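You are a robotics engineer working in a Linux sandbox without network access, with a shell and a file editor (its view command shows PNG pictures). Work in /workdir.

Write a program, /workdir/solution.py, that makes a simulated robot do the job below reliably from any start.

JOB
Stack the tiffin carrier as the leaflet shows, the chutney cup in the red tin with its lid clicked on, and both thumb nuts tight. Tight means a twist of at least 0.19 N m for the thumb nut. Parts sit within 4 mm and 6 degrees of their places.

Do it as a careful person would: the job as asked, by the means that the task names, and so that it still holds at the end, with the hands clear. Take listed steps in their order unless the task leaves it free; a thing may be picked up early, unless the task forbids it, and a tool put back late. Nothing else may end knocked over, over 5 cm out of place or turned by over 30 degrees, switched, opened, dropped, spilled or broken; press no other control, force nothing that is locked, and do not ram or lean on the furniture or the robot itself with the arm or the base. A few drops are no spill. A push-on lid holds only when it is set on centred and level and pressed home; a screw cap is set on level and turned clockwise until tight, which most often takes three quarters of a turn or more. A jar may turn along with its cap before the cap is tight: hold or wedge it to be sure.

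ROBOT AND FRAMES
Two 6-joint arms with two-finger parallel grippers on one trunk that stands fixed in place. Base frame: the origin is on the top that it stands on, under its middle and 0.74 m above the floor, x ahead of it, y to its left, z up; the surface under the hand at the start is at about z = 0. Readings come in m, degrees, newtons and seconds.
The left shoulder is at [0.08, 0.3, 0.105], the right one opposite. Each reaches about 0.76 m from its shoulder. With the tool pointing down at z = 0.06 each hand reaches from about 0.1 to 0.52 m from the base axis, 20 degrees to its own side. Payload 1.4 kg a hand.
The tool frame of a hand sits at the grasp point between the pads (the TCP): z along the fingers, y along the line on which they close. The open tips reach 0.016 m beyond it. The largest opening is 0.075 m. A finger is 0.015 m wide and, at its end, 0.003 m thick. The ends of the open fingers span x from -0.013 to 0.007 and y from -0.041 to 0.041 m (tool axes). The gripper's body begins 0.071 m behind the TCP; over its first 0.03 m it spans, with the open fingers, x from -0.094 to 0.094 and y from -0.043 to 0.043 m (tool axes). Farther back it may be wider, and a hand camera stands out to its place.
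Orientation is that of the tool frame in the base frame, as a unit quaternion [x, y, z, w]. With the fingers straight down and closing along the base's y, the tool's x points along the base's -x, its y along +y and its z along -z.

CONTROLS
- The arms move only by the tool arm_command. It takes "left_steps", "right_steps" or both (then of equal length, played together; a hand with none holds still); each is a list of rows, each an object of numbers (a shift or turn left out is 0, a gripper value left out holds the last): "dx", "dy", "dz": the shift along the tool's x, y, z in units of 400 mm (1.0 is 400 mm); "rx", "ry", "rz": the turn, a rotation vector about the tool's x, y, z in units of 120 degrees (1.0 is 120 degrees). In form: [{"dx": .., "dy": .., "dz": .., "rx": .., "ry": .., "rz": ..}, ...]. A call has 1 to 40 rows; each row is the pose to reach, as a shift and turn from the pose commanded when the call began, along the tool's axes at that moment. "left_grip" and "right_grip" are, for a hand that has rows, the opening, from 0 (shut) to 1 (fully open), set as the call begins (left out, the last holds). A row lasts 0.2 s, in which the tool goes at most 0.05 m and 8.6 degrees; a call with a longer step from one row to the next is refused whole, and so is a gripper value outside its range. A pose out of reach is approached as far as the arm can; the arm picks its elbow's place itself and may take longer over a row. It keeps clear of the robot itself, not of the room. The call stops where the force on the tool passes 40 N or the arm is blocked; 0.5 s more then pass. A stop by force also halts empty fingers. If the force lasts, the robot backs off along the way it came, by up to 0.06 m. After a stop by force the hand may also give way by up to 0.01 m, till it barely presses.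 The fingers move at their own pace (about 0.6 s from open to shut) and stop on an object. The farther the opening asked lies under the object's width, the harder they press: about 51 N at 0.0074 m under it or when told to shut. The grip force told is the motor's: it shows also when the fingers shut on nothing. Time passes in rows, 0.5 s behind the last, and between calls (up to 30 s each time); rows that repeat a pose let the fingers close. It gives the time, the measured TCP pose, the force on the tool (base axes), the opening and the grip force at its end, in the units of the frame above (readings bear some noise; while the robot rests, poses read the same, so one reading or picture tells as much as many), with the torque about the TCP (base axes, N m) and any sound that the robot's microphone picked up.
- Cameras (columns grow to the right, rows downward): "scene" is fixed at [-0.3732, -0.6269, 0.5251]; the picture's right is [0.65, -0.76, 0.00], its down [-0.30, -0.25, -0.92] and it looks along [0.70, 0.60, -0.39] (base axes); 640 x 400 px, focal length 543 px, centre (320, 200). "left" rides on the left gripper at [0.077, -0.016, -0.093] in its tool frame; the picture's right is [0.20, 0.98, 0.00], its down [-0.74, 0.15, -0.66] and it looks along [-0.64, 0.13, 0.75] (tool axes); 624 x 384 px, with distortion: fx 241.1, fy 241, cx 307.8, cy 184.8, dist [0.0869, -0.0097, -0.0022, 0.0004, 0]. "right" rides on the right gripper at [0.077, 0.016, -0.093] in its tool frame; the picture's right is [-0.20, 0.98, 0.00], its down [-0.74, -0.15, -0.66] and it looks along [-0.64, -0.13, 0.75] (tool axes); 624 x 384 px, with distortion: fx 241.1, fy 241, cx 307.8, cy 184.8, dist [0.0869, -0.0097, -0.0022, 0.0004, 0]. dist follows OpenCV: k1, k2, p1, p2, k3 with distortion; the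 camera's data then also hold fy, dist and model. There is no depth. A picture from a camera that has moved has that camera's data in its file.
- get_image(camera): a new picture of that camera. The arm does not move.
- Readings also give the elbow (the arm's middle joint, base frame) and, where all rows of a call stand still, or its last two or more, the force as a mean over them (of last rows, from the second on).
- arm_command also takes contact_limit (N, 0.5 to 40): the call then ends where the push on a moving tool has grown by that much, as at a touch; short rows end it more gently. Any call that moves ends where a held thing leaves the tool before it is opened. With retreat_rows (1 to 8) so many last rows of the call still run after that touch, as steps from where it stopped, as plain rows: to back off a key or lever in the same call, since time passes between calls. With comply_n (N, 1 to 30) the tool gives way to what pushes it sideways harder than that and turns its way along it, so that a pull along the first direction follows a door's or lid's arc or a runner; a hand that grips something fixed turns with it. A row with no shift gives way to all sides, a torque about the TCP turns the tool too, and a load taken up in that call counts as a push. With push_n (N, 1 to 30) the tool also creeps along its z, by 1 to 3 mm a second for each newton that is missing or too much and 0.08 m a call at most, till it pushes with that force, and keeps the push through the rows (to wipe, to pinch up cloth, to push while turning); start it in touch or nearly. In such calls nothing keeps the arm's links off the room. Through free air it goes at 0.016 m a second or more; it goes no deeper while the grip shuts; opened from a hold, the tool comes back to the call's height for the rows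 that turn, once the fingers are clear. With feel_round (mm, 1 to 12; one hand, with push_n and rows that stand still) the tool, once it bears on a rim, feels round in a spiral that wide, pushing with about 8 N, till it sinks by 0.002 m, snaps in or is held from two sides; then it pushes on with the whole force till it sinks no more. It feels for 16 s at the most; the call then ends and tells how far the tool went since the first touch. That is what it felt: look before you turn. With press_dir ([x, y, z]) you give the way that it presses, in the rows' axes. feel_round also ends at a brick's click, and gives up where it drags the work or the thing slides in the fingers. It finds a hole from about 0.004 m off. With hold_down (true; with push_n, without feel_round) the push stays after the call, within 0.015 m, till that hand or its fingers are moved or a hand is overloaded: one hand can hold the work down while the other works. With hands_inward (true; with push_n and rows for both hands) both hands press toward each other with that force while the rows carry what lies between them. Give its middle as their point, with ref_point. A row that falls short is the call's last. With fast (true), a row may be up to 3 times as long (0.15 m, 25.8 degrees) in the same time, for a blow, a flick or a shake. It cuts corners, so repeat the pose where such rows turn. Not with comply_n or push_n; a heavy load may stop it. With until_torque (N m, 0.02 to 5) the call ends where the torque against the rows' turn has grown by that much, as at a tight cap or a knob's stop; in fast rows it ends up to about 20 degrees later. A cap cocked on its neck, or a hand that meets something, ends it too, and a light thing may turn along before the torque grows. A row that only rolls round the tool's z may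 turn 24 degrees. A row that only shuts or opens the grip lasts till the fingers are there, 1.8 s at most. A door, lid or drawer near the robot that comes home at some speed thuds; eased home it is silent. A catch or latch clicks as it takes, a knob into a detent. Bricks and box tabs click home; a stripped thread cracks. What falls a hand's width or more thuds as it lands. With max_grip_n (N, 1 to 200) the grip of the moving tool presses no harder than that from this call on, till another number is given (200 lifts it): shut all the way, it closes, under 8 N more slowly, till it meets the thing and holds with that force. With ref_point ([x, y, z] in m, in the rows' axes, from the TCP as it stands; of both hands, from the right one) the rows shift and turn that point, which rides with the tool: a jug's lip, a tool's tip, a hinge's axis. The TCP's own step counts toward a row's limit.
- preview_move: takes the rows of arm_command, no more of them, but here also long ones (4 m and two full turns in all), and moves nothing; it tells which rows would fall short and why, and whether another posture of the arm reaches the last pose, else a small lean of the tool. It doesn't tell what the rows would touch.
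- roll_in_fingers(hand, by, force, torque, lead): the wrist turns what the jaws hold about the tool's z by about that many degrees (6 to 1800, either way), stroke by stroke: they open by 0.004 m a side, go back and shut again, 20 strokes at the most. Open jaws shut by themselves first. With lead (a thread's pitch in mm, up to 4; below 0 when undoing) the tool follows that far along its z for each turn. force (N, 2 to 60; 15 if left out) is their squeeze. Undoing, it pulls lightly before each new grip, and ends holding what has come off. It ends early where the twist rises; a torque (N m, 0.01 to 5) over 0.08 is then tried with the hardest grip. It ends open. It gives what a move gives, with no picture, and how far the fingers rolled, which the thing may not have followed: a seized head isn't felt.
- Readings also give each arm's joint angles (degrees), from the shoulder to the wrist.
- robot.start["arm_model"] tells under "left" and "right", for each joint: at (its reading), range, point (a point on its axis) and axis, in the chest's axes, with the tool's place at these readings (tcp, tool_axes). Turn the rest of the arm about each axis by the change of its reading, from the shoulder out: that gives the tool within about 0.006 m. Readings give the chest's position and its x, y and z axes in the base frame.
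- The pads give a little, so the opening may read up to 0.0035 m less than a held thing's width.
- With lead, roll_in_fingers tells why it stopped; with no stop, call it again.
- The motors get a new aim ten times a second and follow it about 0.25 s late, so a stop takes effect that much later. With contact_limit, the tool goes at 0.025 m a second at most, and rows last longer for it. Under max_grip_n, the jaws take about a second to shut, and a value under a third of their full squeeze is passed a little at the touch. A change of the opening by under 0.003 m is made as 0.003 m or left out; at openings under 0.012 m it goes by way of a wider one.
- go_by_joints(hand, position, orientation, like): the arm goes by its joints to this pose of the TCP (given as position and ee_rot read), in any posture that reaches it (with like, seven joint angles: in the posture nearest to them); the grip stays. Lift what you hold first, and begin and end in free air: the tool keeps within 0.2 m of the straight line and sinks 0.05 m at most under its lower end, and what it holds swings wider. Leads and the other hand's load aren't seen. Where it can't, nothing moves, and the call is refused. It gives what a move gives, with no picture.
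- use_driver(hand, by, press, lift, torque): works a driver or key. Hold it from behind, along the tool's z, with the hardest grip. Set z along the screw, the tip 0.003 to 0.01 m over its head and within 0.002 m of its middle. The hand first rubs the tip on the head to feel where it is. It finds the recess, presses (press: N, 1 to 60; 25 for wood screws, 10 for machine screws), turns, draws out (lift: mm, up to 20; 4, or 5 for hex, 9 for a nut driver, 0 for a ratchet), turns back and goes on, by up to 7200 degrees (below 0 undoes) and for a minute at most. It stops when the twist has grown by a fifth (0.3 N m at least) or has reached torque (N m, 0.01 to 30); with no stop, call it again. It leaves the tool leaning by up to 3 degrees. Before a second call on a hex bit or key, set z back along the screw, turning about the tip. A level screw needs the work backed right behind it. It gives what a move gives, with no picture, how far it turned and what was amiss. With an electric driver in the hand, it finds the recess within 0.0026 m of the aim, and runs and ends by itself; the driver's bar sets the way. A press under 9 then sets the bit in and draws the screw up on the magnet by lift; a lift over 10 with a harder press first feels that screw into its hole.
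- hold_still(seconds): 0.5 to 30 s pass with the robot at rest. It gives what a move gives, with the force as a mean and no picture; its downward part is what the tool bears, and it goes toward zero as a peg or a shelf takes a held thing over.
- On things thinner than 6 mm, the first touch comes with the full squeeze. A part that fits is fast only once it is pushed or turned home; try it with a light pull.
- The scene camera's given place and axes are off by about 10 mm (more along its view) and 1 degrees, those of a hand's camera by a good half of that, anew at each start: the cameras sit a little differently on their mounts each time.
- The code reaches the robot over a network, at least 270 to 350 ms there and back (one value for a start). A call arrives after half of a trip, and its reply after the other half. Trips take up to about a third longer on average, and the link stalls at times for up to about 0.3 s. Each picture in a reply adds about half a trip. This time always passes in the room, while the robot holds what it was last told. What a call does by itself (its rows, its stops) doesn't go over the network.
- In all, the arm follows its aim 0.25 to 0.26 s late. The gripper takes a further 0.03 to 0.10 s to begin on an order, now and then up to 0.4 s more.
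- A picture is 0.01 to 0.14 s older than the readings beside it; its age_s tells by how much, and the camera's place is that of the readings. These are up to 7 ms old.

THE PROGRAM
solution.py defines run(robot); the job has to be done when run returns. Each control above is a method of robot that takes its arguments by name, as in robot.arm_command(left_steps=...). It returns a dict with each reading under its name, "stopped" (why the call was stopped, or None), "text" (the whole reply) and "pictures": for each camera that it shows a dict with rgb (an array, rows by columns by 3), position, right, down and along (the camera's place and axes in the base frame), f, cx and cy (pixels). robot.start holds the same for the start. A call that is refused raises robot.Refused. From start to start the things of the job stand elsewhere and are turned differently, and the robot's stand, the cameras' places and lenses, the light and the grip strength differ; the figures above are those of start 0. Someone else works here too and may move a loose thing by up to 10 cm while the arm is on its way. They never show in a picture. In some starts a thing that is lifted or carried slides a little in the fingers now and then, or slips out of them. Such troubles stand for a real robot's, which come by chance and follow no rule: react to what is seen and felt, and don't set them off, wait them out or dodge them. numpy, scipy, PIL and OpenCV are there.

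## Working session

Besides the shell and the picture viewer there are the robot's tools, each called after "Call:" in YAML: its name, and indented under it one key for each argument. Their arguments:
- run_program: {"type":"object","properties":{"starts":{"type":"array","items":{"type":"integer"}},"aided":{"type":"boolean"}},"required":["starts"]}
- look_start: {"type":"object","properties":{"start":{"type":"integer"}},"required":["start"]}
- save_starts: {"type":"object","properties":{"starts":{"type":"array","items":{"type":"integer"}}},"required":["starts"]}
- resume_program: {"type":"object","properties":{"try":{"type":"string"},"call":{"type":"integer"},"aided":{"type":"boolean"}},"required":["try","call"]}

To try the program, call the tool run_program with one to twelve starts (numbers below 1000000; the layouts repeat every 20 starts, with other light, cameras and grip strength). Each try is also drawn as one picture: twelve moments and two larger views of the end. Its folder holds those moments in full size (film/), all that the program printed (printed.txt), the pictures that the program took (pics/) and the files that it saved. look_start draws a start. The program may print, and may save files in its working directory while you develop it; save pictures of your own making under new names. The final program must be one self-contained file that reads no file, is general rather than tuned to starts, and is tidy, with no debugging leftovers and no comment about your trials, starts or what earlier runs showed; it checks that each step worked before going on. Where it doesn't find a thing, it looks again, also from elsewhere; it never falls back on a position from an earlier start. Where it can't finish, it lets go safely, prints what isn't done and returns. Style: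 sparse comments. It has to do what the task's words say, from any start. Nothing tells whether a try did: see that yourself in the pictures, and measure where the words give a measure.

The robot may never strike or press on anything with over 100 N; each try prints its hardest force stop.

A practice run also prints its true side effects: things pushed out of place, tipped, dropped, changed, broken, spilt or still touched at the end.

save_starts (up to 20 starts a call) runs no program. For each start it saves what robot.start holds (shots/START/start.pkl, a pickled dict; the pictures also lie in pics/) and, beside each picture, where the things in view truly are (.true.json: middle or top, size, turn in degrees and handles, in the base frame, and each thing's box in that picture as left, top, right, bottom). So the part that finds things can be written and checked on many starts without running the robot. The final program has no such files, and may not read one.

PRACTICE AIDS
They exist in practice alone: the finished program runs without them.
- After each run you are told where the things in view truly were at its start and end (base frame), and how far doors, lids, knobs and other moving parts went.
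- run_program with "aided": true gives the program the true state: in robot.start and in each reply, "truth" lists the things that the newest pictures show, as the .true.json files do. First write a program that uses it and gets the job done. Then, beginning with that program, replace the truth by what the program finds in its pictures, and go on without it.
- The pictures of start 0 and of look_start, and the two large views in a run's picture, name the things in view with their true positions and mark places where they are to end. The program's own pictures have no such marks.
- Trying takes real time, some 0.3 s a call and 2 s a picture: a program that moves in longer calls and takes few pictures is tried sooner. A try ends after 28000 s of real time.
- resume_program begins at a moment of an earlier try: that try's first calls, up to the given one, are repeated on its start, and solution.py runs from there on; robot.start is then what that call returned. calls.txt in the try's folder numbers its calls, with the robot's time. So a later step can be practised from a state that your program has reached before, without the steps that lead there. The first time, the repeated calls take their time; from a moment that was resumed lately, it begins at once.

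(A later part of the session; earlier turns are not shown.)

```bash
cd /workdir && cat src/arm.py src/dev.py src/plan.py
```

```text
# ---------------------------------------------------------------- moving an arm

LAG = np.array([0.35, 0.35, 0.33, 0.6, 0.58, 0.63])  # degrees by which friction holds each joint back
LAG_BY_LOAD, SAG_BY_LOAD = np.array([[0, 0.125, 0.1, 0.45, 1.0, 0], [0, 0.025, 0, 0.15, 0.5, 0]])
STIFFNESS = np.array([80.0, 80.0, 80.0, 10.0, 10.0, 10.0])
LEAD = np.array([0.0, 0.0, 0.0, 0.8, 0.8, 0.8])  # rows by which the wrist trails the arm
LEVERS = rad([0.45, 0.45, 0.35, 0.27, 0.25, 0.25])
MARGIN, BERTH = 0.025, 0.02  # room kept round a travelling arm, and more of it between the arms
WIDEST, EMPTY = 0.075, 0.0009
REST = np.array([40.0, -25, 85, 82, 0, 0])
MIRROR = {"left": np.ones(6), "right": np.array([-1, 1, 1, 1, -1, -1])}
FINGERTIP = np.array([0.006, 0.0, 0.016])

# millimetres in the tool frame: z, x of each ball, y beyond the pad, radius
FINGER_BALLS = ((11, (3, -4), 1.5, 3), (0, (3, -5, -13), 2, 3.5), (-15, (2, -7, -16, -25), 3, 4.5),
                (-28, (0, -12, -24, -36), 6, 6.5), (-42, (-2, -17, -32, -47), 10, 9), (-57, (-4, -23, -42, -61), 13, 11))
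LINK_BALLS = [np.array(balls) for balls in (
    [(0, 0, z, 0.048) for z in np.linspace(0, UPPER_ARM, 6)],
    [(FOREARM[0], 0, z, 0.045) for z in np.linspace(0.02, FOREARM[2], 6)],
    [(0, 0, 0.04, 0.045), (0, 0, WRIST, 0.045)])]


class Setback(Exception):
    """A step went wrong, but may be tried again."""


class Stopped(Setback):
    """A call ended early, at a touch or a twist."""


class Blocked(Setback):
    """There is no room for a move."""


def hand_balls(side, opening):
    balls = [(x, s * (y + 500 * opening), z, r) for s in (-1, 1) for z, xs, y, r in FINGER_BALLS for x in xs]
    balls += [(x, y, -83, 23) for x in (-75, -44, -13) for y in (-26, 0, 26)]
    balls += [(-44, 0, -115, 38), (-44, 0, -150, 38), (80, -16 * SIGN[side], -98, 28), (45, 0, -112, 20), (15, 0, -120, 20)]
    return np.array(balls) / 1000


def placed(balls, T):
    """Balls (x, y, z, radius) as they lie at each of the poses T."""
    centres = apply(T, balls[:, :3])
    return np.concatenate([centres, np.broadcast_to(balls[:, 3:], centres.shape[:-1] + (1,))], -1)


def apart(balls, others):
    between = spatial.distance.cdist(balls[..., :3].reshape(-1, 3), others[:, :3]) - others[:, 3]
    return between.min(1).reshape(balls.shape[:-1]) - balls[..., 3]


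def drawn_off(T, by):
    """A tool pose moved back and up, but not along the line on which the fingers close."""
    return shift(*unit(UP - T[2, 1] * T[:3, 1] - abs(T[2, 1]) * T[:3, 2]) * by) @ T


def span(a, b):
    return norm((a - b) * LEVERS, axis=-1)


def line(a, b, step):
    return np.linspace(a, b, int(span(a, b) / step) + 2)[1:]


class Arm:
    def __init__(self, robot, scene, side):
        self.robot, self.scene, self.side, self.hand = robot, scene, side, scene.hands[side]
        self.aim, self.reading = read_pose(side, robot.start), robot.start
        self.bias, self.other, self.heard, self.perch = np.zeros(6), None, "", 0.0
        self.rest = REST * MIRROR[side]

    @property
    def q(self):
        return self.hand.linkage.q

    def pose(self):
        return self.hand.tool.pose()

    def held(self):
        return next((thing for thing in self.scene.things if thing.parent is self.hand.tool), None)

    def balls(self, q, opening=None, loaded=True):
        """The arm at each of the joint readings q as balls: first its links, then the hand and its load."""
        chain = [self.hand.linkage.base @ link for link in links(self.side, q + self.hand.linkage.bend(q))]
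        tool = hand_balls(self.side, self.hand.opening if opening is None else opening)
        if loaded and self.held():
            tool = np.r_[tool, placed(self.held().balls, self.held().local)]
        return np.concatenate([placed(b, T) for b, T in zip(LINK_BALLS + [tool], chain[:3] + chain[4:])], -2)

    def room(self, balls, skip=(), other_at=None):
        """For each ball, the way to the nearest obstacle."""
        tool = balls[:, sum(map(len, LINK_BALLS)):]
        room = self.scene.room(balls, skip)
        trunk = np.concatenate([balls[:, :4], np.broadcast_to((*arm_root(self.side)[:2], 0.035, 0.055), balls[:, :1].shape)], 1)
        own = norm(tool[:, :, None, :3] - trunk[:, None, :, :3], axis=3) - trunk[:, None, :, 3]
        room[:, -tool.shape[1]:] = np.minimum(room[:, -tool.shape[1]:], own.min(2) - tool[..., 3])
        return np.minimum(room, apart(balls, self.other.balls(self.other.q if other_at is None else other_at)) - BERTH)

    def route(self, goal, opening):
        """Joint readings to pass through on a free way to the goal."""
        start = self.q

        def room(q):
            return self.room(self.balls(q, opening)).min(1)

        def passable(a, b):
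            q = line(a, b, 0.008)
            need = np.minimum(ends[0] + 0.15 * span(q, start), ends[1] + 0.15 * span(q, goal)) - 0.002
            return (room(q) >= np.minimum(need, MARGIN)).all()

        ends = room(np.array([start, goal]))
        if passable(start, goal):
            return [goal]
        for scatter in (0.6, 1.0, 1.6, 2.2):
            between = start + RANDOM.uniform(-0.2, 1.2, (400, 1)).clip(0, 1) * (goal - start)
            noise = RANDOM.normal(size=(400, 6)) * scatter * (16, 16, 12, 4, 8, 12) - (0, 10 * scatter, 0, 0, 0, 0)
            noise[:, 3] -= noise[:, 1] + noise[:, 2]
            vias = np.clip(between + noise, JOINT_LOW + 4, JOINT_HIGH - 4)
            vias = vias[joint_margin(vias) > 3]
            nodes = np.r_[[start, goal], vias[room(vias) > MARGIN][:80]]
            costs, passed = span(nodes[:, None], nodes) + 0.03, set()
            for _ in range(250):
                before, way = sparse.csgraph.dijkstra(costs, indices=1, return_predecessors=True)[1], [0]
                if before[0] < 0:
                    break
                while way[-1] != 1:
                    way.append(before[way[-1]])
                for a, b in zip(way, way[1:]):
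                    if (a, b) not in passed and not passable(nodes[a], nodes[b]):
                        costs[a, b] = costs[b, a] = 0
                        break
                    passed.add((a, b))
                else:
                    return list(nodes[way[1:]])
        raise Blocked("no free way for the %s arm" % self.side)

    def take(self, reading):
        self.reading, self.heard = reading, self.heard + reading.get("heard", "")
        self.scene.read(reading)

    def find_aim(self):
        """After a stop the commanded pose is unknown, so command the one where the tool is."""
        self.aim = read_pose(self.side, self.reading)
        with suppress(self.robot.Refused):
            self.take(self.robot.go_by_joints(
                hand=self.side, position=self.reading[self.side + "_position"],
                orientation=self.reading[self.side + "_ee_rot"], like=self.reading[self.side + "_joint angles"]))

    def give(self, q, force, point):
        """The joints' give under a force (base axes) on a point of the tool."""
        force = forward(self.side, q)[:3, :3].T @ force
        return deg(joint_rates(self.side, q).T @ np.r_[force, np.cross(point, force)] / STIFFNESS)

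    def aims(self, path):
        """The poses to command for a row of joint readings: beyond them by what friction and the load will take."""
        held, slack, aims = self.held(), np.zeros(6), []
        steps = np.diff(np.r_[[self.q], path, path[-1:]], axis=0)
        for q, load, step, ahead in zip(path, burden(self.side, path), steps, steps[1:]):
            slack = np.where(np.abs(step) > 0.01, np.sign(step), slack)
            sag = SAG_BY_LOAD * load + (self.give(q, -held.weight * UP, held.local[:3, 3]) if held else 0)
            lag = slack * (LAG + LAG_BY_LOAD * np.abs(load)) + ahead * LEAD
            aims.append(np.clip(q + lag + self.bias - sag, JOINT_LOW - 1, JOINT_HIGH + 1))
        return forward(self.side, np.array(aims))

    def play(self, path, opening=None):
        send({self: self.aims(path)}, opening)
        debug("play", self, path[-1], np.zeros(6))

    def travel(self, goal, opening=None):
        corners = np.array([self.q] + self.route(goal, max(self.hand.opening, opening or 0)))
        along = np.r_[0, np.cumsum(span(corners[1:], corners[:-1]))]
        t = np.linspace(0, 1, int(along[-1] / 0.026) + 4)[1:]
        t = (t - 0.12 * np.sin(2 * np.pi * t)) * along[-1]
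        self.play(np.array([np.interp(np.r_[t, t[-1]], along, joint) for joint in corners.T]).T, opening)
        self.perch = self.hand.pose_at(goal)[2, 3]

    def joints_for(self, T):
        """Joint readings for tool poses; at the ends of the joints' ranges the tool leans a little."""
        q = self.hand.joints_for(T[..., None, :, :] @ turn("y", np.array(sorted(range(-7, 8), key=abs), float)))
        able = joint_margin(q) > 0
        if not able.any(-1).all():
            raise Setback("out of the %s arm's reach" % self.side)
        return np.take_along_axis(q, able.argmax(-1)[..., None, None], -2)[..., 0, :]

    def slide(self, T, speed, rest=2, opening=None):
        """Go straight to T; joints that would hardly move are left where they are."""
        start = self.pose()
        far, angle = gap(start, T)
        path = self.joints_for(np.array([blend(start, T, t) for t in np.linspace(0, 1, int(max(far, angle / 300) / speed / 0.2) + 2)[1:]]))
        path = np.where(np.abs(path - self.q).max(0) < 0.06, self.q, path)
        self.play(np.r_[path, np.repeat(path[-1:], rest, 0)], opening)

    def rise(self):
        """Go up to the height from which the hand came down; slanting fingers first draw off what is between them."""
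        if self.pose()[2, 3] < self.perch - 0.004 and abs(self.pose()[2, 1]) > 0.2 and not self.held():
            self.slide(drawn_off(self.pose(), 0.028), 0.04, 0)
        if self.pose()[2, 3] < self.perch - 0.004:
            self.slide(raised(self.pose(), self.perch - self.pose()[2, 3]), 0.06)

    def settle(self, T):
        """Come to T exactly: back off, then return slowly the way that a descent from there goes."""
        goal = self.joints_for(T)
        down = goal - self.hand.joints_for(raised(T, 0.004))
        way = np.where(np.abs(down) > 0.05, np.sign(down), (1, 1, 1, -1, -1, 1))
        back = goal - np.nan_to_num(down) - way * (0.4, 0.4, 0.4, 0.8, 0.8, 0.8)
        self.play(np.r_[line(self.q, back, 0.012), [back] * 2, np.linspace(back, goal, 8)[1:], [goal] * 3])
        self.bias += np.clip(0.7 * (goal - self.q), -0.7, 0.7)

    def nudge(self, T, tolerance):
        """Take up what is left of the way to T."""
        for _ in range(2):
            if gap(self.pose(), T)[0] > tolerance:
                goal = self.joints_for(T)
                self.play(np.array([np.where(np.abs(goal - self.q) < 0.08, self.q, goal)] * 3))
                self.bias += np.clip(0.7 * (goal - self.q), -0.3, 0.3)

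    def press(self, force):
        """Push down with the fingertips, aiming beyond them by what the joints will give."""
        ramp = np.r_[np.linspace(0, 1, 6)[1:], 1, 1, 0.5, 0, 0]
        with suppress(Stopped):
            send({self: forward(self.side, self.q - np.outer(ramp, self.give(self.q, force * UP, FINGERTIP)))})

    def grip(self, opening, force=200):
        send({self: [self.aim]}, opening, force)
        return self.hand.opening

    def look(self, things):
        return self.scene.see(self.side, self.robot.get_image(camera=self.side)["pictures"][self.side], things)


def send(aims, opening=None, force=200, **options):
    """Command a row of tool poses for one arm or for both, in as many calls as it takes."""
    arms = list(aims)
    rows, scale = [[arm.aim for arm in arms]], np.repeat([0.4, rad(120)], 3)
    for poses in zip(*aims.values()):
        moves = list(zip(rows[-1], poses))
        n = int(np.max([np.divide(gap(*move), (0.048, 8.3)) for move in moves])) + 1
        rows += [[blend(*move, (i + 1) / n) for move in moves] for i in range(n)]
    del rows[0]
    if opening is not None:
        options.update({arm.side + "_grip": float(np.clip(opening / WIDEST, 0, 1)) for arm in arms}, max_grip_n=force)
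    while rows:
        steps = np.array([[untwist(inv(arm.aim) @ T) / scale for arm, T in zip(arms, row)] for row in rows[:40]])
        count = int(np.cumprod(np.abs(steps).max((1, 2)) < 0.98).sum())
        for i, arm in enumerate(arms):
            options[arm.side + "_steps"] = [dict(zip(("dx", "dy", "dz", "rx", "ry", "rz"), step)) for step in steps[:count, i].tolist()]
        reading = arms[0].robot.arm_command(**options)
        for arm, aim in zip(arms, rows[count - 1]):
            arm.aim = aim
            arm.take(reading)
        del rows[:count]
        check(arms, reading)


def check(arms, reading):
    """Raise what went wrong in a call."""
    stopped, missed = reading["stopped"] or "", False
    if stopped or "out of reach" in reading["text"]:
        debug("short", stopped[:90] or reading["text"][reading["text"].index("out of reach"):][:200])
        for arm in arms:
            far, angle = gap(arm.aim, read_pose(arm.side, reading))
            missed |= far > 0.025 or angle > 8
            arm.find_aim()
    for arm in (arms[0], arms[0].other):
        if arm.held() and ("left the tool" in stopped and arm in arms or arm.hand.opening < EMPTY):
            arm.held().lose()
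            raise Setback("it slipped out of the fingers")
    if stopped:
        raise Stopped(stopped)
    if missed:
        raise Setback("a hand couldn't follow its way")

import pickle, traceback, sys, time
np.set_printoptions(precision=1,suppress=True,linewidth=220)
class Logger:
    def __init__(s,robot):
        s._r=robot;s.start=robot.start;s.Refused=robot.Refused;s.log=[('start',{},robot.start,None)];s.note=None;s.truth=[];s.time=0
    def __getattr__(s,n):
        f=getattr(s._r,n)
        def call(**k):
            r=f(**k)
            r2=dict(r);s.time=r.get('time_s',s.time)
            if r.get('truth'):s.truth=r['truth']
            for l in r['text'].split('\n'):
                if 'sound' in l or 'heard' in l or 'click' in l or 'thud' in l: say('TEXT',l)
            if r.get('pictures'):
                r2['pictures']={c:dict(p,rgb=cv2.imencode('.png',p['rgb'])[1]) for c,p in r['pictures'].items()}
            s.log.append((n,k,r2,s.note));s.note=None
            return r
        return call
    def save(s):
        pickle.dump(s.log,open('log.pkl','wb'));pickle.dump(DOTS,open('dots.pkl','wb'));pickle.dump(FITS,open('fits.pkl','wb'));open('trace.txt','w').write('\n'.join(TRACE))
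TN={'tiffin frame':'frame','tiffin handle':'handle','chutney cup lid':'cup lid'}
TRACE=[];DOTS={};FITS=[]
def say(*a):
    TRACE.append(f'{len(LG.log)-1:4d} {LG.time:6.1f} '+' '.join(map(str,a)))
def tru(thing):
    c=[t for t in LG.truth if TN.get(t['name'],t['name'].replace('tiffin tin','tin'))==thing.name or(t['name']=='thumb nut' and 'nut' in thing.name)]
    if not c:return None
    t=min(c,key=lambda t:norm(thing.pose()[:3,3]-t['centre']))
    return [round(1000*x) for x in (*t['centre'][:2],*t['foot_top_z'])]+[round(t['yaw']),t['tilt']]
def six(T):return untwist(T)*np.r_[[1000]*3,[57.3]*3]
def est(t):T=t.pose();return np.r_[T[:3,3]*1000,yaw_of(T),tilt_of(T)]
def debug(kind,*a):
    if kind in('track','fingers'):
        p,t,m=a[:3]
        if m.amount>8:
            DOTS.setdefault(len(LG.log)-1,[]).append((t.name if t else 'fingers',p.project(apply(m.pose(),m.points)).astype(np.float16),m.quality,m.amount,m.surprise))
            FITS.append(dict(call=len(LG.log)-1,side=p.side,name=t.name if t else 'fingers',start=m.start,cov=inv(m.prior),C=m.pose(),q=m.quality,n=m.amount,colour=m.colour,camera=getattr(p,'camera',None),openings={k:h.opening for k,h in JOB.scene.hands.items()},others=[(next((x.name for x in JOB.scene.things if x.shape is sh),None) or next(k for k in SIDES if p.shapes[k] is sh),D) for sh,D in m.others]))
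            if m.quality<.45 or m.surprise>30:say('  miss',p.side,t.name if t else 'fingers',f'n={m.amount:.0f} q={m.quality:.2f} s={m.surprise:.0f}')
    elif kind=='find':
        if a[1].tumbled:m=a[2];say('  cand',a[0].side,np.round(a[3][:3,3]*1000),f'tilt {tilt_of(a[3]):.0f} n {m.amount:.0f} q {m.quality:.2f} con {m.contrast:.2f} col {m.colour:.2f} s {m.surprise:.1f} ev {a[4]:.2f}')
    elif kind=='step':snapshot(a[0].replace('setting the ','').replace(' in place',''))
    elif kind=='play':
        arm,q,slack=a;e=arm.q-q;say('  play',arm.side[0],np.round(q),'err',np.array2string(e,precision=2),'s',slack.astype(int),'mm',(forward(arm.side,arm.q)-forward(arm.side,q))[:3,3]*1000,'bias',np.array2string(arm.bias,precision=2))
    elif kind=='vantage':say('vantage',a[0].side,f'doubt {a[2]:.2f}',a[3].astype(int),a[4]*1000)
    elif kind in('grasp','gripped','lifted'):
        arm,t,g=a;say(kind,arm.side,t.name,'off',six(inv(g)@inv(t.pose())@arm.pose()),f'lean {180-tilt_of(g):.0f} open {arm.hand.opening*1000:.1f}',est(t),tru(t))
    elif kind=='inspect':
        arm,s=a;C,G=s.thing.seen_from(s.base);sd=np.sqrt(np.diag(G@s.thing.tracker.cov@G.T))*np.r_[[1000]*3,[57.3]*3]
        say('inspect',s.thing.name,'rel',six(inv(s.place(0))@s.thing.pose()),'sd',sd,'keys',np.ravel(s.offsets())*1000,'| est',est(s.thing),tru(s.thing),'| base',est(s.base),tru(s.base))
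    elif kind=='wound':
        sc=JOB.scene;say('wound',*[f"{w.arm.side[0]} h {w.height()*1000:.1f} {tru(w.step.thing)} {wrench(w.arm)}" for w in a[0]],'| frame',est(sc.frame),tru(sc.frame))
    elif kind=='twisted':
        w=a[0];say('note twisted',w.arm.side[0],a[1],f'{a[2]:.1f}',a[3][:40],f'h {w.height()*1000:.1f}',tru(w.step.thing),wrench(w.arm),'frame',tru(JOB.scene.frame))
    elif kind=='probe':PROBE and probe(a[0])
    else:say(kind,*a)
def wrench(arm):
    r=[x[2] for x in LG.log[-6:] if arm.side+'_torque' in x[2]];r=next((x for x in r[-2:] if x.get('stopped')),r[-1])
    return f"F{np.array(r[arm.side+'_contact_force'])} Tz {r[arm.side+'_torque'][2]:.2f} o {r[arm.side+'_opening']*1000:.1f} g {r[arm.side+'_grip_force']:.0f}"
PROBE=0.9
def probe(winders):
    for w in winders:
        arm=w.arm;mid=(w.first+w.last)/2+12;arm.grip(NUT_OPEN);stroke({w:mid},None,7);JOB.follow(arm);arm.nudge(w.poses(mid),.001);arm.grip(0);h0=w.heading()
        say('note probe start',arm.side[0],wrench(arm),tru(w.step.thing),tru(JOB.scene.frame))
        for k in range(1,11):
            arm.play(arm.joints_for(w.poses(h0-2.*k+np.array([1,0,0,0.]))));s=wrench(arm);LG.get_image(camera=arm.side)
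            say('note probe',-2*k,f'{w.heading()-h0:.1f}',s,tru(w.step.thing),tru(JOB.scene.frame))
            if abs(arm.reading[arm.side+'_torque'][2])>PROBE:break
        arm.grip(NUT_OPEN);arm.grip(NUT_PINCH)
def run(robot):
    global LG
    LG=Logger(robot)
    try: main(LG)
    except Exception: traceback.print_exc(file=sys.stdout,limit=-4);say(traceback.format_exc())
    finally: LG.save()
def snapshot(tag):
    sc=JOB.scene;N=sc.tracker.nodes
    d=dict(cov=sc.tracker.cov,limits=sc.limits,homes=sc.homes,nodes=[{k:(('node',N.index(v)) if isinstance(v,Node) else v) for k,v in vars(n).items() if k in('parent','local','q','first','errors','known','tumbled','misses','votes')} for n in N],
        hands={s:dict(mount=h.mount,opening=h.opening,finger_fits=h.finger_fits) for s,h in sc.hands.items()},arms=[dict(aim=a.aim,bias=a.bias,perch=a.perch) for a in JOB.arms],lens={s:vars(h.lens) for s,h in sc.hands.items()})
    pickle.dump(d,open(f'snap_{len(LG.log)-1+OFFSET}.pkl','wb'));say('SNAP',tag,len(LG.log)-1+OFFSET)
OFFSET=0
def resume(robot,folder,call):
    global JOB,OFFSET
    OFFSET=call;d=pickle.load(open(f'/workdir/runs/{folder}/snap_{call}.pkl','rb'))
    first=folder
    st=pickle.load(open('/workdir/shots/%d/start.pkl'%(int(folder.split('start')[1])%20),'rb'));robot.start=st
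    JOB=Job(robot);sc=JOB.scene;N=sc.tracker.nodes;sc.tracker.cov=d['cov'];sc.limits=d['limits'];sc.homes=d.get('homes',{})
    for n,v in zip(N,d['nodes']):
        for k,x in v.items():setattr(n,{'found':'known'}.get(k,k),N[x[1]] if isinstance(x,tuple) and x and x[0]=='node' else x)
        if isinstance(n,Linkage):n.correct(0)
    for s,h in sc.hands.items():vars(h).update(d['hands'][s]);vars(h.lens).update(d['lens'][s])
    for a,v in zip(JOB.arms,d['arms']):vars(a).update(v)
    return JOB
def main(robot):
    global JOB
    JOB=Job(robot);JOB.run()


# ---------------------------------------------------------------- planning

LEANS = np.arange(-60, 61, 5.0)
HOVER = 0.1


class Hold:
    """The ways to hold a thing: tool poses in its frame, by turn about its axis and by style."""

    def __init__(self, styles, awkward, turns, width, play, force):
        self.poses = turn("z", np.arange(turns)[:, None] * 360 / turns) @ styles
        self.awkward, self.width, self.gape, self.force = awkward, width, min(width + 2 * play, WIDEST), force
        self.loose = max(width + 0.007, 0.013)


def by_wall():
    styles = [shift(0, s * TIN_RADIUS, TIN_HEIGHT - 0.006) @ leaning(LEANS) @ shift(0.004, 0, -0.002) for s in (-1, 1)]
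    return Hold(np.concatenate(styles), np.tile(LEANS, 2), 48, 0.002, 0.011, 200)


def by_sides(radius, lowest, middle, play, force):
    """Across a cylinder: from above with the fingertips no lower than lowest, or round its middle if it has tipped."""
    drop = np.maximum(*(x * np.sin(rad(LEANS)) + z * np.cos(rad(LEANS)) for x, z in ((0.0055, 0.0025), (-0.008, -0.0025))))
    styles, awkward = [shift(0, 0, lowest + drop) @ leaning(LEANS) @ shift(-0.001, 0, -0.0135)], [LEANS]
    for depth, unease in ((0.009, 70), (0.013, 85)):
        styles.append(shift(0, 0, middle) @ leaning(np.arange(75, 286, 15.0)) @ shift(0, 0, -depth))
        awkward.append(np.full(len(styles[-1]), unease))
    return Hold(np.concatenate(styles), np.concatenate(awkward), 48, 2 * radius, play, force)


def by_bar():
    lean, tilt = (a.ravel() for a in np.meshgrid(LEANS, np.arange(-100, 101, 5.0)))
    styles = shift(0, 0, 0.034) @ turn("x", tilt) @ leaning(lean) @ shift(0.002, 0, np.where(np.abs(tilt) > 60, -0.012, -0.004))
    return Hold(styles, np.hypot(lean, np.minimum(np.abs(tilt), 75)), 2, 0.0134, 0.009, 200)


def strain(arm, poses, rise, opening, skip=()):
    """How poorly the arm stands at each pose and can rise from it; infinite where it can't."""
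    shape, poses = poses.shape[:-2], poses.reshape(-1, 4, 4)
    q = arm.hand.joints_for(poses)
    margin = np.minimum(joint_margin(q), joint_margin(arm.hand.joints_for(raised(poses, rise))))
    cost, able = np.full(len(poses), np.inf), margin > 3
    if able.any():
        room = arm.room(arm.balls(q[able], opening, False), skip, arm.other.rest)
        tight = ((0.012 - room).clip(0) ** 2).sum(1) / 0.012 ** 2
        cost[able] = np.where(room.min(1) > 0, tight + ((13 - margin[able]).clip(0) / 6) ** 2, np.inf)
    return cost.reshape(shape)


def sight(targets, eyes, seen):
    """What cameras at eyes tell about the shift and turn of a thing whose points they see."""
    rays = targets - eyes[:, None]
    length = norm(rays, axis=2, keepdims=True)
    across = (np.eye(3) - rays[..., None] * rays[..., None, :] / length[..., None] ** 2) * (seen[..., None] / length ** 2)[..., None]
    J = np.concatenate([np.broadcast_to(np.eye(3), (len(targets), 3, 3)), np.cross(UP, targets - targets.mean(0))[..., None] / ROD], 2)
    return (J.swapaxes(1, 2) @ across @ J).sum(1)


def in_view(arm, tools, targets, blinds):
    cameras = tools @ arm.hand.camera.local
    seen = arm.hand.lens.shows(apply(inv(cameras), targets), 45)
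    own = apply(inv(tools), targets).reshape(-1, 3)
    seen &= ~hand_shape(arm.side, arm.hand.opening).hides(own, arm.hand.camera.local[:3, 3], 0.011).reshape(seen.shape)
    for shape, T in blinds:
        for k, target in enumerate(apply(inv(T), targets)):
            seen[:, k] &= ~shape.hides(apply(inv(T), cameras[:, :3, 3]), target, 0.001)
    return cameras[:, :3, 3], seen


def vantage(arm, targets, blinds, known, avoid=None, steep=-1.0):
    """Joint readings from which the arm's camera adds most to what is known of the targets."""
    n, centre = 12000, targets.mean(0)
    heading = deg(np.arctan2(*(centre - arm_root(arm.side))[1::-1]))
    tools = turn("z", heading + RANDOM.uniform(-90, 90, n)) @ leaning(RANDOM.uniform(0, 100, n)) @ turn("z", RANDOM.uniform(-180, 180, n))
    rays = np.c_[RANDOM.uniform(-0.7, 0.7, n), RANDOM.uniform(-0.5, 0.2, n), np.ones(n)]
    points = apply(arm.hand.camera.local, rays / norm(rays, axis=1, keepdims=True) * RANDOM.uniform(0.15, 0.34, (n, 1)))
    tools[:, :3, 3] = centre - np.einsum("nij,nj->ni", tools[:, :3, :3], points)
    q, tools = np.r_[[arm.q], arm.hand.joints_for(tools)], np.r_[[arm.pose()], tools]
    able = joint_margin(q) > 4
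    q, (eyes, seen) = q[able], in_view(arm, tools[able], targets, blinds)
    doubt = np.sqrt(np.diagonal(inv(sight(targets, eyes, seen) + known + 2 * np.eye(4)), 0, 1, 2) @ (1, 1, 0.3, 1))
    shallow = (steep - (eyes - centre)[:, 2] / norm(eyes - centre, axis=1)).clip(0)
    cost = doubt * (3 - 2 * seen.mean(1)) * (1 + 0.25 * span(q, arm.q)) * (1 + 10 * shallow)
    for batch in np.array_split(np.argsort(cost), len(cost) // 100 + 1):
        balls = arm.balls(q[batch])
        room = arm.room(balls) if avoid is None else np.minimum(arm.room(balls), apart(balls, avoid) - BERTH)
        free = batch[room.min(1) > MARGIN + 0.005]
        if len(free):
            debug("vantage", arm, q[free[0]], doubt[free[0]], seen[free[0]], eyes[free[0]] - centre)
            return q[free[0]]
    raise Blocked("no place from which the %s hand could look" % arm.side)
```

```bash
cd /workdir && cat src/scene.py src/things.py
```

```text
# ---------------------------------------------------------------- the scene

DRIFT = spread_of(0.7, 0.7, 0.15, 0.15)
JITTER = spread_of(0.1, 0.1, 0.06, 0.06)
FLOOR = spread_of(0.15, 0.15, 0.25, 0.15)
SLACK = spread_of(0.8, 0.8, 0.5, 0.5)
YAWS = np.arange(-90, 90, 2.5)


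class Hand:
    def __init__(self, tracker, side, start):
        data, read = start["pictures"][side], read_pose(side, start)
        self.side, self.lens, self.mount = side, Lens(data), inv(read) @ camera_pose(data)
        self.linkage = Linkage(tracker, side, inverse(side, read))
        self.tool = Node(tracker, self.linkage, np.eye(4), DRIFT)
        self.camera = Node(tracker, self.tool, self.mount, spread_of(3.5, 7, 0.4, 0.4))
        self.opening, self.finger_fits = start[side + "_opening"], []

    def moved_to(self, q):
        keep = np.exp(-norm(q - self.linkage.q) / 60)
        self.linkage.move_to(q)
        self.tool.local = twist(keep * untwist(self.tool.local))
        self.tool.loosen(DRIFT * np.sqrt(1 - keep ** 2), keep)

    def joints_for(self, T):
        """The joint readings at which the tool truly stands at T."""
        q = inverse(self.side, inv(self.linkage.base) @ T @ inv(self.tool.local))
        return q - self.linkage.bend(q - self.linkage.errors[:6])

    def pose_at(self, q):
        return self.linkage.base @ forward(self.side, q + self.linkage.bend(q)) @ self.tool.local


class Thing(Node):
    """A part; mark is the height of its plainest outline, and it can come to rest tipped by the angles in falls."""

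    def __init__(self, tracker, name, shape, radius, height, mark, weight, eared=True, falls=()):
        super().__init__(tracker, None, np.eye(4), FLOOR)
        self.name, self.shape, self.radius, self.height, self.mark = name, shape, radius, height, mark
        self.weight, self.eared, self.floor = weight, eared, 0.0 if name == "frame" else TRAY
        self.known, self.tumbled, self.misses, self.votes = False, False, 0, np.zeros(len(YAWS))
        self.rests = [np.eye(4)] + [raised(turn("x", a), -apply(turn("x", a), shape.points)[:, 2].min()) for a in falls]
        edge = shape.points[::len(shape.points) // 50 + 1]
        self.balls = np.c_[edge, np.full(len(edge), 0.002)]

    def held(self):
        return self.parent is not None and not isinstance(self.parent, Thing)

    def lose(self):
        self.attach(None)
        self.known, self.tumbled = False, True

    def leeway(self):
        """How far it may have slid in the fingers or been pushed without anyone knowing."""
        if self.held() or self.tumbled:
            return spread_of(2.5, 2.5, 3.5, 4 * self.eared)
        return spread_of(2.5, 0.5, 0.4, 3 * self.eared)

    def yaw_known(self):
        rivals = np.abs(wrap(YAWS - YAWS[self.votes.argmax()], 180)) > 10
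        return not self.eared or self.name == "handle" or self.votes.max() - self.votes[rivals].max() > 12

    def template(self, rest):
        """The outline that gives it away from above: its points, normals and height, and the yaws to try."""
        if tilt_of(rest) > 1:
            eye = apply(inv(rest), UP)
            points, tangents, _ = self.shape.outline(eye)
            along = tangents @ rest[:2, :3].T
            shown = np.flatnonzero(~self.shape.hides(points, eye) & (norm(along, axis=1) > 0.4 * norm(tangents, axis=1)))
            shown = shown[::len(shown) // 60 + 1]
            points = apply(rest, points[shown])
            return points[:, :2], along[shown, ::-1] * (1, -1), points[:, 2].mean(), range(0, 360, 5 if self.eared else 20)
        if self.name == "handle":
            points = [(x, y) for x in np.linspace(-0.074, 0.074, 20) for y in (-0.0108, 0.0108)]
            points += [(x, y) for x in (-0.078, 0.078) for y in np.linspace(-0.007, 0.007, 6)]
            return np.array(points), np.repeat([(0, 1), (1, 0)], (40, 12), 0), self.mark, range(0, 180, 5)
        a = np.arange(40) * np.pi / 20
        normals = np.c_[np.cos(a), np.sin(a)]
        return normals * self.radius, normals, self.mark, [0]


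class Scene:
    def __init__(self, start):
        self.tracker = tracker = Tracker()
        self.hands = {side: Hand(tracker, side, start) for side in SIDES}
        self.tins = [Thing(tracker, colour + " tin", tin_shape(colour), TIN_RADIUS, TIN_HEIGHT, TIN_HEIGHT, 0.9)
                     for colour in ("green", "blue", "yellow", "red")]
        self.cap = Thing(tracker, "cup lid", cap_shape(), CAP_RADIUS, CAP_HEIGHT, CAP_HEIGHT, 0.05, False)
        self.frame = Thing(tracker, "frame", frame_shape(), 0.057, ROD_TOP, 0.0083, 2.0)
        self.lid = Thing(tracker, "tiffin lid", lid_shape(), 0.0553, 0.0251, 0.0086, 0.7)
        self.handle = Thing(tracker, "handle", handle_shape(), 0.03, 0.041, 0.004, 0.5, True, [97])
        self.cup = Thing(tracker, "chutney cup", cup_shape(), CUP_RADIUS, CUP_HEIGHT, CUP_HEIGHT, 0.2, False, [90])
        self.nuts = [Thing(tracker, name + " thumb nut", nut_shape(), NUT_RADIUS, NUT_HEIGHT, NUT_HEIGHT, 0.2, False, [36, 90, 180])
                     for name in ("first", "second")]
        self.things = self.tins + [self.cap, self.lid, self.frame, self.handle, self.cup] + self.nuts
        self.album, self.focus, self.homes, self.limits = [], [], {}, (np.inf, np.inf)

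    def loose(self):
        return [thing for thing in self.things if thing.known and thing.parent is None]

    def stack(self):
        return [thing for thing in self.things if thing.parent is self.frame and thing.eared]

    def near(self):
        """The things that matter to the work in hand."""
        return [thing for thing in self.things if thing in self.focus + [self.frame] + self.stack()[-2:]]

    def read(self, reading):
        for side, hand in self.hands.items():
            hand.moved_to(inverse(side, read_pose(side, reading)))
            hand.opening = reading[side + "_opening"]

    def room(self, balls, skip=()):
        """For each ball, the way to the table, the camera pole, the nearest thing or what stands behind the things."""
        x, y, z, radius = np.moveaxis(balls, -1, 0)
        floor = min([TRAY] + [max(apply(thing.pose(), thing.shape.points)[:, 2].min(), 0) for thing in skip])
        limit = np.where(y > self.frame.pose()[1, 3] - 0.1, *self.limits)
        behind = np.maximum(limit + 0.3 * z - x, z - 0.29)
        room = np.minimum.reduce([z - floor, np.hypot(x, y) - 0.065, behind]) - radius
        for thing in self.things:
            if (thing.known or thing is self.frame) and thing not in skip and not thing.held():
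                T = thing.pose()
                near = (np.hypot(x - T[0, 3], y - T[1, 3]) < 0.12 + radius) & (z < T[2, 3] + thing.height + 0.04 + radius)
                room[near] = np.minimum(room[near], thing.shape.distance(apply(inv(T), balls[near][:, :3])) - radius[near])
        return room

    def fence(self):
        """Note where things lie, and keep the arms from going beyond them, where the leaflet stands."""
        for thing in self.loose():
            if thing.pose()[2, 3] < 0.02:
                self.homes[tuple(thing.pose()[:2, 3].round(2))] = thing.radius
        x, y = np.array([(0.35, 1.0)] + [(x + radius, y) for (x, y), radius in self.homes.items()]).T
        self.limits = x[y > self.frame.pose()[1, 3] - 0.15].max() + 0.02, x.max() + 0.06

    def place(self, picture):
        """Where the picture's camera and the two hands were, by what is known of the arms now."""
        tools = {side: hand.pose_at(picture.joints[side]) for side, hand in self.hands.items()}
        picture.camera = tools[picture.side] @ self.hands[picture.side].camera.local
        picture.hands = [(picture.shapes[side], inv(picture.camera) @ tools[side]) for side in SIDES]

    def match(self, picture, thing, T, cov, **options):
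        back, others = inv(picture.camera), list(picture.hands)
        for other in self.things:
            D = back @ other.pose()
            if other is not thing and other.known and unit(D[:3, 3]) @ unit((back @ T)[:3, 3]) > 0.4:
                others.append((other.shape, D))
        return Match(picture, thing.shape, back @ T, cov + np.diag(FLOOR ** 2), others, **options)

    def fit_fingers(self, picture, hand):
        """The fingers in the picture tell how the camera sits on the hand."""
        state = "open" if hand.opening > 0.07 else "shut" if hand.opening < 0.001 else None
        if state and hand.finger_fits.count(state) < 2 and not any(t.parent is hand.tool for t in self.things):
            hand.finger_fits.append(state)
            C, G = hand.tool.seen_from(hand.camera)
            match = Match(picture, picture.shapes[hand.side], C, G @ self.tracker.cov @ G.T + np.diag(FLOOR ** 2), [])
            debug("fingers", picture, None, match)
            if match.quality > 0.6:
                self.tracker.absorb_match(G, match, spread_of(0.2, 0.3, 0.15, 0.15))

    def see(self, side, data, things):
        """Take in a picture of a hand's camera; returns the things that it shows where they were expected."""
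        hand, picture = self.hands[side], Picture(data)
        hand.moved_to(inverse(side, camera_pose(data) @ inv(hand.mount)))
        hand.tool.loosen(JITTER)
        picture.side, picture.joints = side, {s: other.linkage.q for s, other in self.hands.items()}
        picture.shapes = {s: hand_shape(s, other.opening) for s, other in self.hands.items()}
        self.album = self.album[-11:] + [picture]
        self.fit_fingers(picture, hand)
        return [thing for thing in things if thing.known and self.track(picture, thing)]

    def review(self, things, pictures):
        """Track things through earlier pictures, taken since they last moved."""
        now = {side: hand.linkage.q for side, hand in self.hands.items()}
        for picture in pictures:
            self.hands[picture.side].moved_to(picture.joints[picture.side])
            for thing in things:
                if thing.known:
                    self.track(picture, thing)
        for side, hand in self.hands.items():
            hand.moved_to(now[side])

    def track(self, picture, thing):
        self.place(picture)
        C, G = thing.seen_from(self.hands[picture.side].camera)
        if norm(C[:3, 3]) > 0.55:
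            return False
        cov = 1.5 * G @ self.tracker.cov @ G.T + np.diag(SLACK ** 2)
        match = self.match(picture, thing, thing.pose(), cov, hops=4 if thing in self.focus else 1)
        if thing in self.focus:
            bold = self.match(picture, thing, thing.pose(), cov + np.diag(thing.leeway() ** 2), hops=8)
            if bold.score() > match.score() + 3 + 0.02 * match.amount and bold.quality > 0.5:
                if bold.twist @ match.prior @ bold.twist > 10:
                    debug("jump", picture.side, thing.name, six(twist(bold.twist)), round(match.quality, 2), round(bold.quality, 2))
                    thing.loosen(thing.leeway())
                match = bold
        debug("track", picture, thing, match)
        if match.amount < 8 or match.quality < 0.45 or match.surprise > 30:
            thing.misses += match.amount > 15 and match.quality < 0.4
            return False
        self.tracker.absorb_match(G, match, FLOOR)
        thing.misses = 0
        if not thing.yaw_known():
            self.place(picture)
            thing.votes = thing.votes + self.yaw_support(picture, thing, thing.pose())
            change = wrap(YAWS[thing.votes.argmax()] - yaw_of(thing.pose()), 180)
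            if abs(change) > 3:
                thing.local = thing.local @ turn("z", change)
                thing.loosen(spread_of(0.3, 0, 0, 3), np.r_[np.ones(5), 0])
        return True

    def yaw_support(self, picture, thing, T):
        """How well the picture shows the ears of a thing that lies at T, for each of YAWS."""
        support = []
        for yaw in YAWS:
            C = inv(picture.camera) @ T @ turn("z", yaw - yaw_of(T))
            points, normals, weights = picture.trace(thing.shape, C, picture.hands, beyond=0.058)
            pixels = picture.project(apply(C, points))
            support.append(sum(picture.edges.support(pixels, normals, reach) for reach in (1, 3)) @ weights)
        return np.array(support)

    def candidates(self, picture, thing, rest, floor):
        """The likeliest poses of a thing that lies on a floor in one of its attitudes."""
        points, normals, height, yaws = thing.template(rest)
        plan, pad = picture.plan_view(floor + height), 45
        padded, (rows, columns) = np.pad(plan, ((0, 0), (pad, pad), (pad, pad))), plan.shape[1:]
        best, which = np.zeros((2, rows, columns), np.int16)
        for yaw in yaws:
            R, score = turn("z", yaw)[:2, :2], np.zeros_like(best)
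            for k, (u, v) in zip(bin_of(normals @ R.T), np.round(points @ R.T / CELL).astype(int) + pad):
                score += padded[k, v:v + rows, u:u + columns]
            best, which = np.maximum(best, score), np.where(score > best, yaw, which)
        if floor > TRAY:
            best *= norm(GRID - self.frame.pose()[:2, 3], axis=2) < 0.06
        peaks = np.argwhere((best == ndimage.maximum_filter(best, 9)) & (best > 12 * len(points)))
        rivals = [other for other in self.things if other.known and other is not thing and not other.held()
                  and (other.parent is None and floor <= TRAY or other.radius == thing.radius)]
        share, found = 0.3 if thing.tumbled else 0.8, []
        for v, u in peaks[np.argsort(-best[tuple(peaks.T)])][:40]:
            T = standing(*GRID[v, u], floor, which[v, u]) @ rest
            if (all(norm((other.pose() - T)[:2, 3]) > share * (other.radius + thing.radius) for other in rivals)
                    and picture.colour_match(thing.shape, inv(picture.camera) @ T, []) > 0.3):
                found.append(T)
        return found[:4]

    def places(self, picture, thing):
        """Where the picture suggests that a thing lies; one that has fallen may have tipped, or lie on the stack."""
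        if not thing.tumbled:
            return self.candidates(picture, thing, np.eye(4), thing.floor)
        floors = [TRAY / 2] + [top.pose()[2, 3] + TIN_FLOOR for top in self.stack()[:5][-1:] if not thing.eared]
        return [T for floor in floors for rest in thing.rests for T in self.candidates(picture, thing, rest, floor)]

    def find(self, thing, pictures, least=0.0, guesses=()):
        """Search the pictures for a thing that lies loose; all that show a place have a say on it."""
        camera, found = self.hands[pictures[-1].side].camera.jacobian(), []
        tilt = 0.5 + deg(np.sqrt(np.trace((camera @ self.tracker.cov @ camera.T)[3:, 3:]) / 3))
        spread, reach = spread_of(4 * tilt, 3 * tilt, tilt, 4 if thing.eared else 0.5), 4
        if thing.tumbled:
            spread, reach = spread_of(4 * tilt, 4 * tilt, 8, 8 if thing.eared else 0.5), np.inf
        cov = np.diag(spread ** 2)
        for picture in pictures:
            self.place(picture)
        for picture in pictures:
            for T in list(guesses) + self.places(picture, thing):
                if any(gap(T, other)[0] < 0.008 and T[:3, 2] @ other[:3, 2] > 0.95 for _, other in found):
                    continue
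                match = self.match(picture, thing, T, cov, reach=reach)
                if thing.eared and thing is not self.handle and match.quality > 0.25:
                    T = T @ turn("z", YAWS[self.yaw_support(picture, thing, picture.camera @ match.pose()).argmax()] - yaw_of(T))
                    match = self.match(picture, thing, T, cov, reach=reach)
                if match.amount > 10 and match.quality > 0.5 and match.colour > 0.5:
                    if thing.tumbled:
                        T = picture.camera @ match.pose()
                    views = [match] + [self.match(p, thing, T, cov) for p in pictures if p is not picture]
                    found.append((sum(view.evidence() for view in views), T))
                    debug("find", picture, thing, match, T, found[-1][0])
        evidence, T = max(found, key=lambda f: f[0], default=(0, None))
        if evidence > least:
            up = 0.3 if thing is self.frame else 2.5 if self.homes else 1
            thing.reset(None, T, spread / 1.5 if thing.tumbled else spread_of(5 * tilt, up, 0.4, 4 if thing.eared else 0.5))
            thing.known, thing.misses, thing.votes = True, 0, np.zeros(len(YAWS))
        return evidence > least


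# ---------------------------------------------------------------- the parts

ROD, ROD_RADIUS, ROD_TOP = 0.066, 0.003, 0.213
EARS = (shift(-ROD, 0, 0), shift(ROD, 0, 0))
TRAY = 0.004
TIN_RADIUS, TIN_HEIGHT, TIN_PITCH, TIN_FLOOR, TIN_EYE = 0.0539, 0.048, 0.042, 0.0095, 0.0344
CUP_RADIUS, CUP_HEIGHT = 0.022, 0.024
CAP_RADIUS, CAP_HEIGHT = 0.0252, 0.010
NUT_RADIUS, NUT_HEIGHT, NUT_START, NUT_SEAT, THREAD_PITCH = 0.0127, 0.0143, 0.209, 0.2025, 0.001

# hue from, hue to, least and greatest saturation
COLOURS = {"green": (68, 175, 0.15, 1), "blue": (190, 275, 0.15, 1), "yellow": (28, 68, 0.4, 1),
           "red": (-30, 20, 0.35, 1), "orange": (14, 48, 0.5, 1), "brass": (26, 64, 0.42, 1), "steel": (-180, 360, 0, 0.33)}


def tin_shape(colour):
    shape = Shape()
    shape.tube(0.0545, 0.0527, 0.0065, TIN_HEIGHT)
    shape.tube(0.0527, 0, 0.0065, TIN_FLOOR, flank=0)
    shape.tube(0.0495, 0, 0, 0.0065, flank=0)
    shape.ring(0.0527, TIN_HEIGHT)
    shape.ring(0.055, TIN_HEIGHT)
    shape.ring(0.0526, 0.0464, weight=0.3)
    shape.ring(0.0544, 0.0065, weight=0.4)
    shape.ring(0.0495, 0, weight=0.3)
    shape.ring(0.0526, TIN_FLOOR, weight=0.2)
    for ear in EARS:
        shape.tube(0.0083, 0.0047, TIN_EYE, 0.0403, ear)
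        for radius, z in ((0.0083, 0.0403), (0.0047, 0.0403), (0.0083, TIN_EYE), (0.0055, TIN_EYE)):
            shape.ring(radius, z, ear)
    if colour == "red":
        shape.tube(0.0273, 0.0231, 0.001, 0.0146, flank=0)
        shape.ring(0.0273, 0.0146, weight=0.6)
        shape.ring(0.0231, 0.0146, weight=0.6)
    shape.colour, shape.spots = colour, circles((TIN_RADIUS, TIN_HEIGHT), (0.0545, 0.038), (0.0545, 0.028))
    shape.tinted = True
    return shape


def frame_shape():
    shape = Shape()
    shape.tube(0.0575, 0.055, 0, 0.0083)
    shape.ring(0.0572, 0.0083)
    shape.ring(0.0572, 0, weight=0.5)
    for ear, s in zip(EARS, (-1, 1)):
        shape.tube(0.0029, 0, 0.004, ROD_TOP, ear)
        shape.ring(0.0024, ROD_TOP, ear)
        shape.path([(s * x, y, 0.004) for x, y in ((0.059, -0.0114), (0.0777, -0.0114), (0.0777, 0.0114), (0.059, 0.0114))])
    shape.colour, shape.spots = "steel", circles((0.02, 0.004), (0.04, 0.004))
    return shape


def lid_shape():
    shape = Shape()
    shape.tube(0.0553, 0, 0.005, 0.0086, flank=0)
    shape.ring(0.0553, 0.0086)
    shape.tube(0.0105, 0, 0.0086, 0.0234)
    shape.ring(0.0105, 0.0234)
    shape.ring(0.0105, 0.0086)
    for ear in EARS:
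        shape.tube(0.0084, 0.0042, 0.006, 0.0251, ear, 0.5)
        shape.ring(0.0084, 0.0251, ear)
        shape.ring(0.0042, 0.0251, ear)
        shape.ring(0.0084, 0.006, ear, 0.3)
    shape.colour, shape.spots = "steel", circles((0.025, 0.009), (0.045, 0.009))
    return shape


def handle_shape():
    shape = Shape()
    shape.block((-0.078, -0.0108, 0), (0.078, 0.0108, 0.004))
    shape.path([(0.078 * a, 0.0108 * b, 0.004) for a, b in ((1, 1), (1, -1), (-1, -1), (-1, 1), (1, 1))])
    grip = shift(0, 0, 0.034) @ turn("y", 90)
    shape.tube(0.0067, 0, -0.0188, 0.0188, grip)
    for ear, s in zip(EARS, (-1, 1)):
        shape.ring(0.004, 0.004, ear)
        shape.ring(0.0067, s * 0.0188, grip)
        shape.tube(0.002, 0, 0.004, 0.03, shift(s * 0.0265, 0, 0))
    shape.colour = "steel"
    shape.spots = np.array([(x, y, 0.004) for x in np.linspace(-0.055, 0.055, 12) for y in (-0.005, 0.005)])
    shape.low_spots = shape.spots * (1, 0.0108 / 0.005, 0.5)
    return shape


def cup_shape():
    shape = Shape()
    shape.tube(0.0218, 0.021, 0, CUP_HEIGHT)
    shape.ring(0.0218, CUP_HEIGHT)
    shape.tube(0.021, 0, 0, 0.001, flank=0)
    shape.ring(0.0217, 0, weight=0.4)
    shape.ring(0.0208, 0.001, weight=0.3)
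    shape.colour, shape.spots = "steel", circles((0.006, CUP_HEIGHT), (0.015, CUP_HEIGHT))
    shape.low_spots = circles((CUP_RADIUS, CUP_HEIGHT / 2))
    return shape


def cap_shape():
    shape = Shape()
    shape.tube(CAP_RADIUS, 0, 0, CAP_HEIGHT)
    shape.ring(CAP_RADIUS, CAP_HEIGHT)
    shape.ring(CAP_RADIUS, 0)
    shape.colour, shape.spots = "orange", circles((0.008, CAP_HEIGHT), (0.02, CAP_HEIGHT))
    return shape


def nut_shape():
    shape = Shape()
    shape.tube(NUT_RADIUS, 0, 0.004, NUT_HEIGHT)
    shape.ring(NUT_RADIUS, NUT_HEIGHT)
    shape.ring(NUT_RADIUS, 0.004, weight=0.6)
    shape.ring(0.003, NUT_HEIGHT)
    shape.tube(0.0073, 0, 0, 0.004, flank=0)
    shape.ring(0.0073, 0, weight=0.6)
    shape.ring(0.004, 0, weight=0.6)
    shape.colour, shape.spots = "brass", circles((0.008, NUT_HEIGHT))
    shape.low_spots = circles((NUT_RADIUS, 0.009), (0.01, 0.004))
    return shape


def hand_shape(side, opening):
    shape = Shape()
    for s in (-1, 1):
        def finger(*corners):
            return [(x / 1000, s * (y / 1000 + opening / 2), z / 1000) for x, y, z in corners]

        knuckle = [(6.5, 0, -15), (6.5, 6.2, -15), (-29, 0, -15), (-29, 6.2, -15)]
        shape.hull(finger((6.5, 0, 15), (6.5, 1.5, 15), (-7, 0, 11), (-7, 1.5, 11), *knuckle))
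        shape.hull(finger((6.5, 3, -66), (6.5, 23.5, -52), (6.5, 23.5, -66), (-75, 3, -66), (-75, 23.5, -66), *knuckle))
        if s == -SIGN[side]:
            shape.path(finger((5.9, 1, 16), (6.4, 6.2, -15), (6.4, 23.2, -55.8), (6.4, 23.3, -63.4), (5.2, 3.7, -62.4)))
            inner = (-49.7, 1.3, -39)
        else:
            shape.path(finger((5.9, 1, 16), (6.4, 6.2, -15), (5.9, 21.8, -50.6), (4.6, 23.3, -66)))
            inner = (-51.3, 2.2, -36.9)
        if opening > 0.06:
            shape.path(finger((3.3, -0.5, 13), (-6.8, -1.05, 9.9), inner))
    shape.block((-0.094, -0.05, -0.1), (0.0065, 0.05, -0.064))
    shape.tube(0.03, 0, -0.24, -0.1, shift(-0.044, 0, 0), flank=0)
    shape.hides_itself = False
    return shape
```

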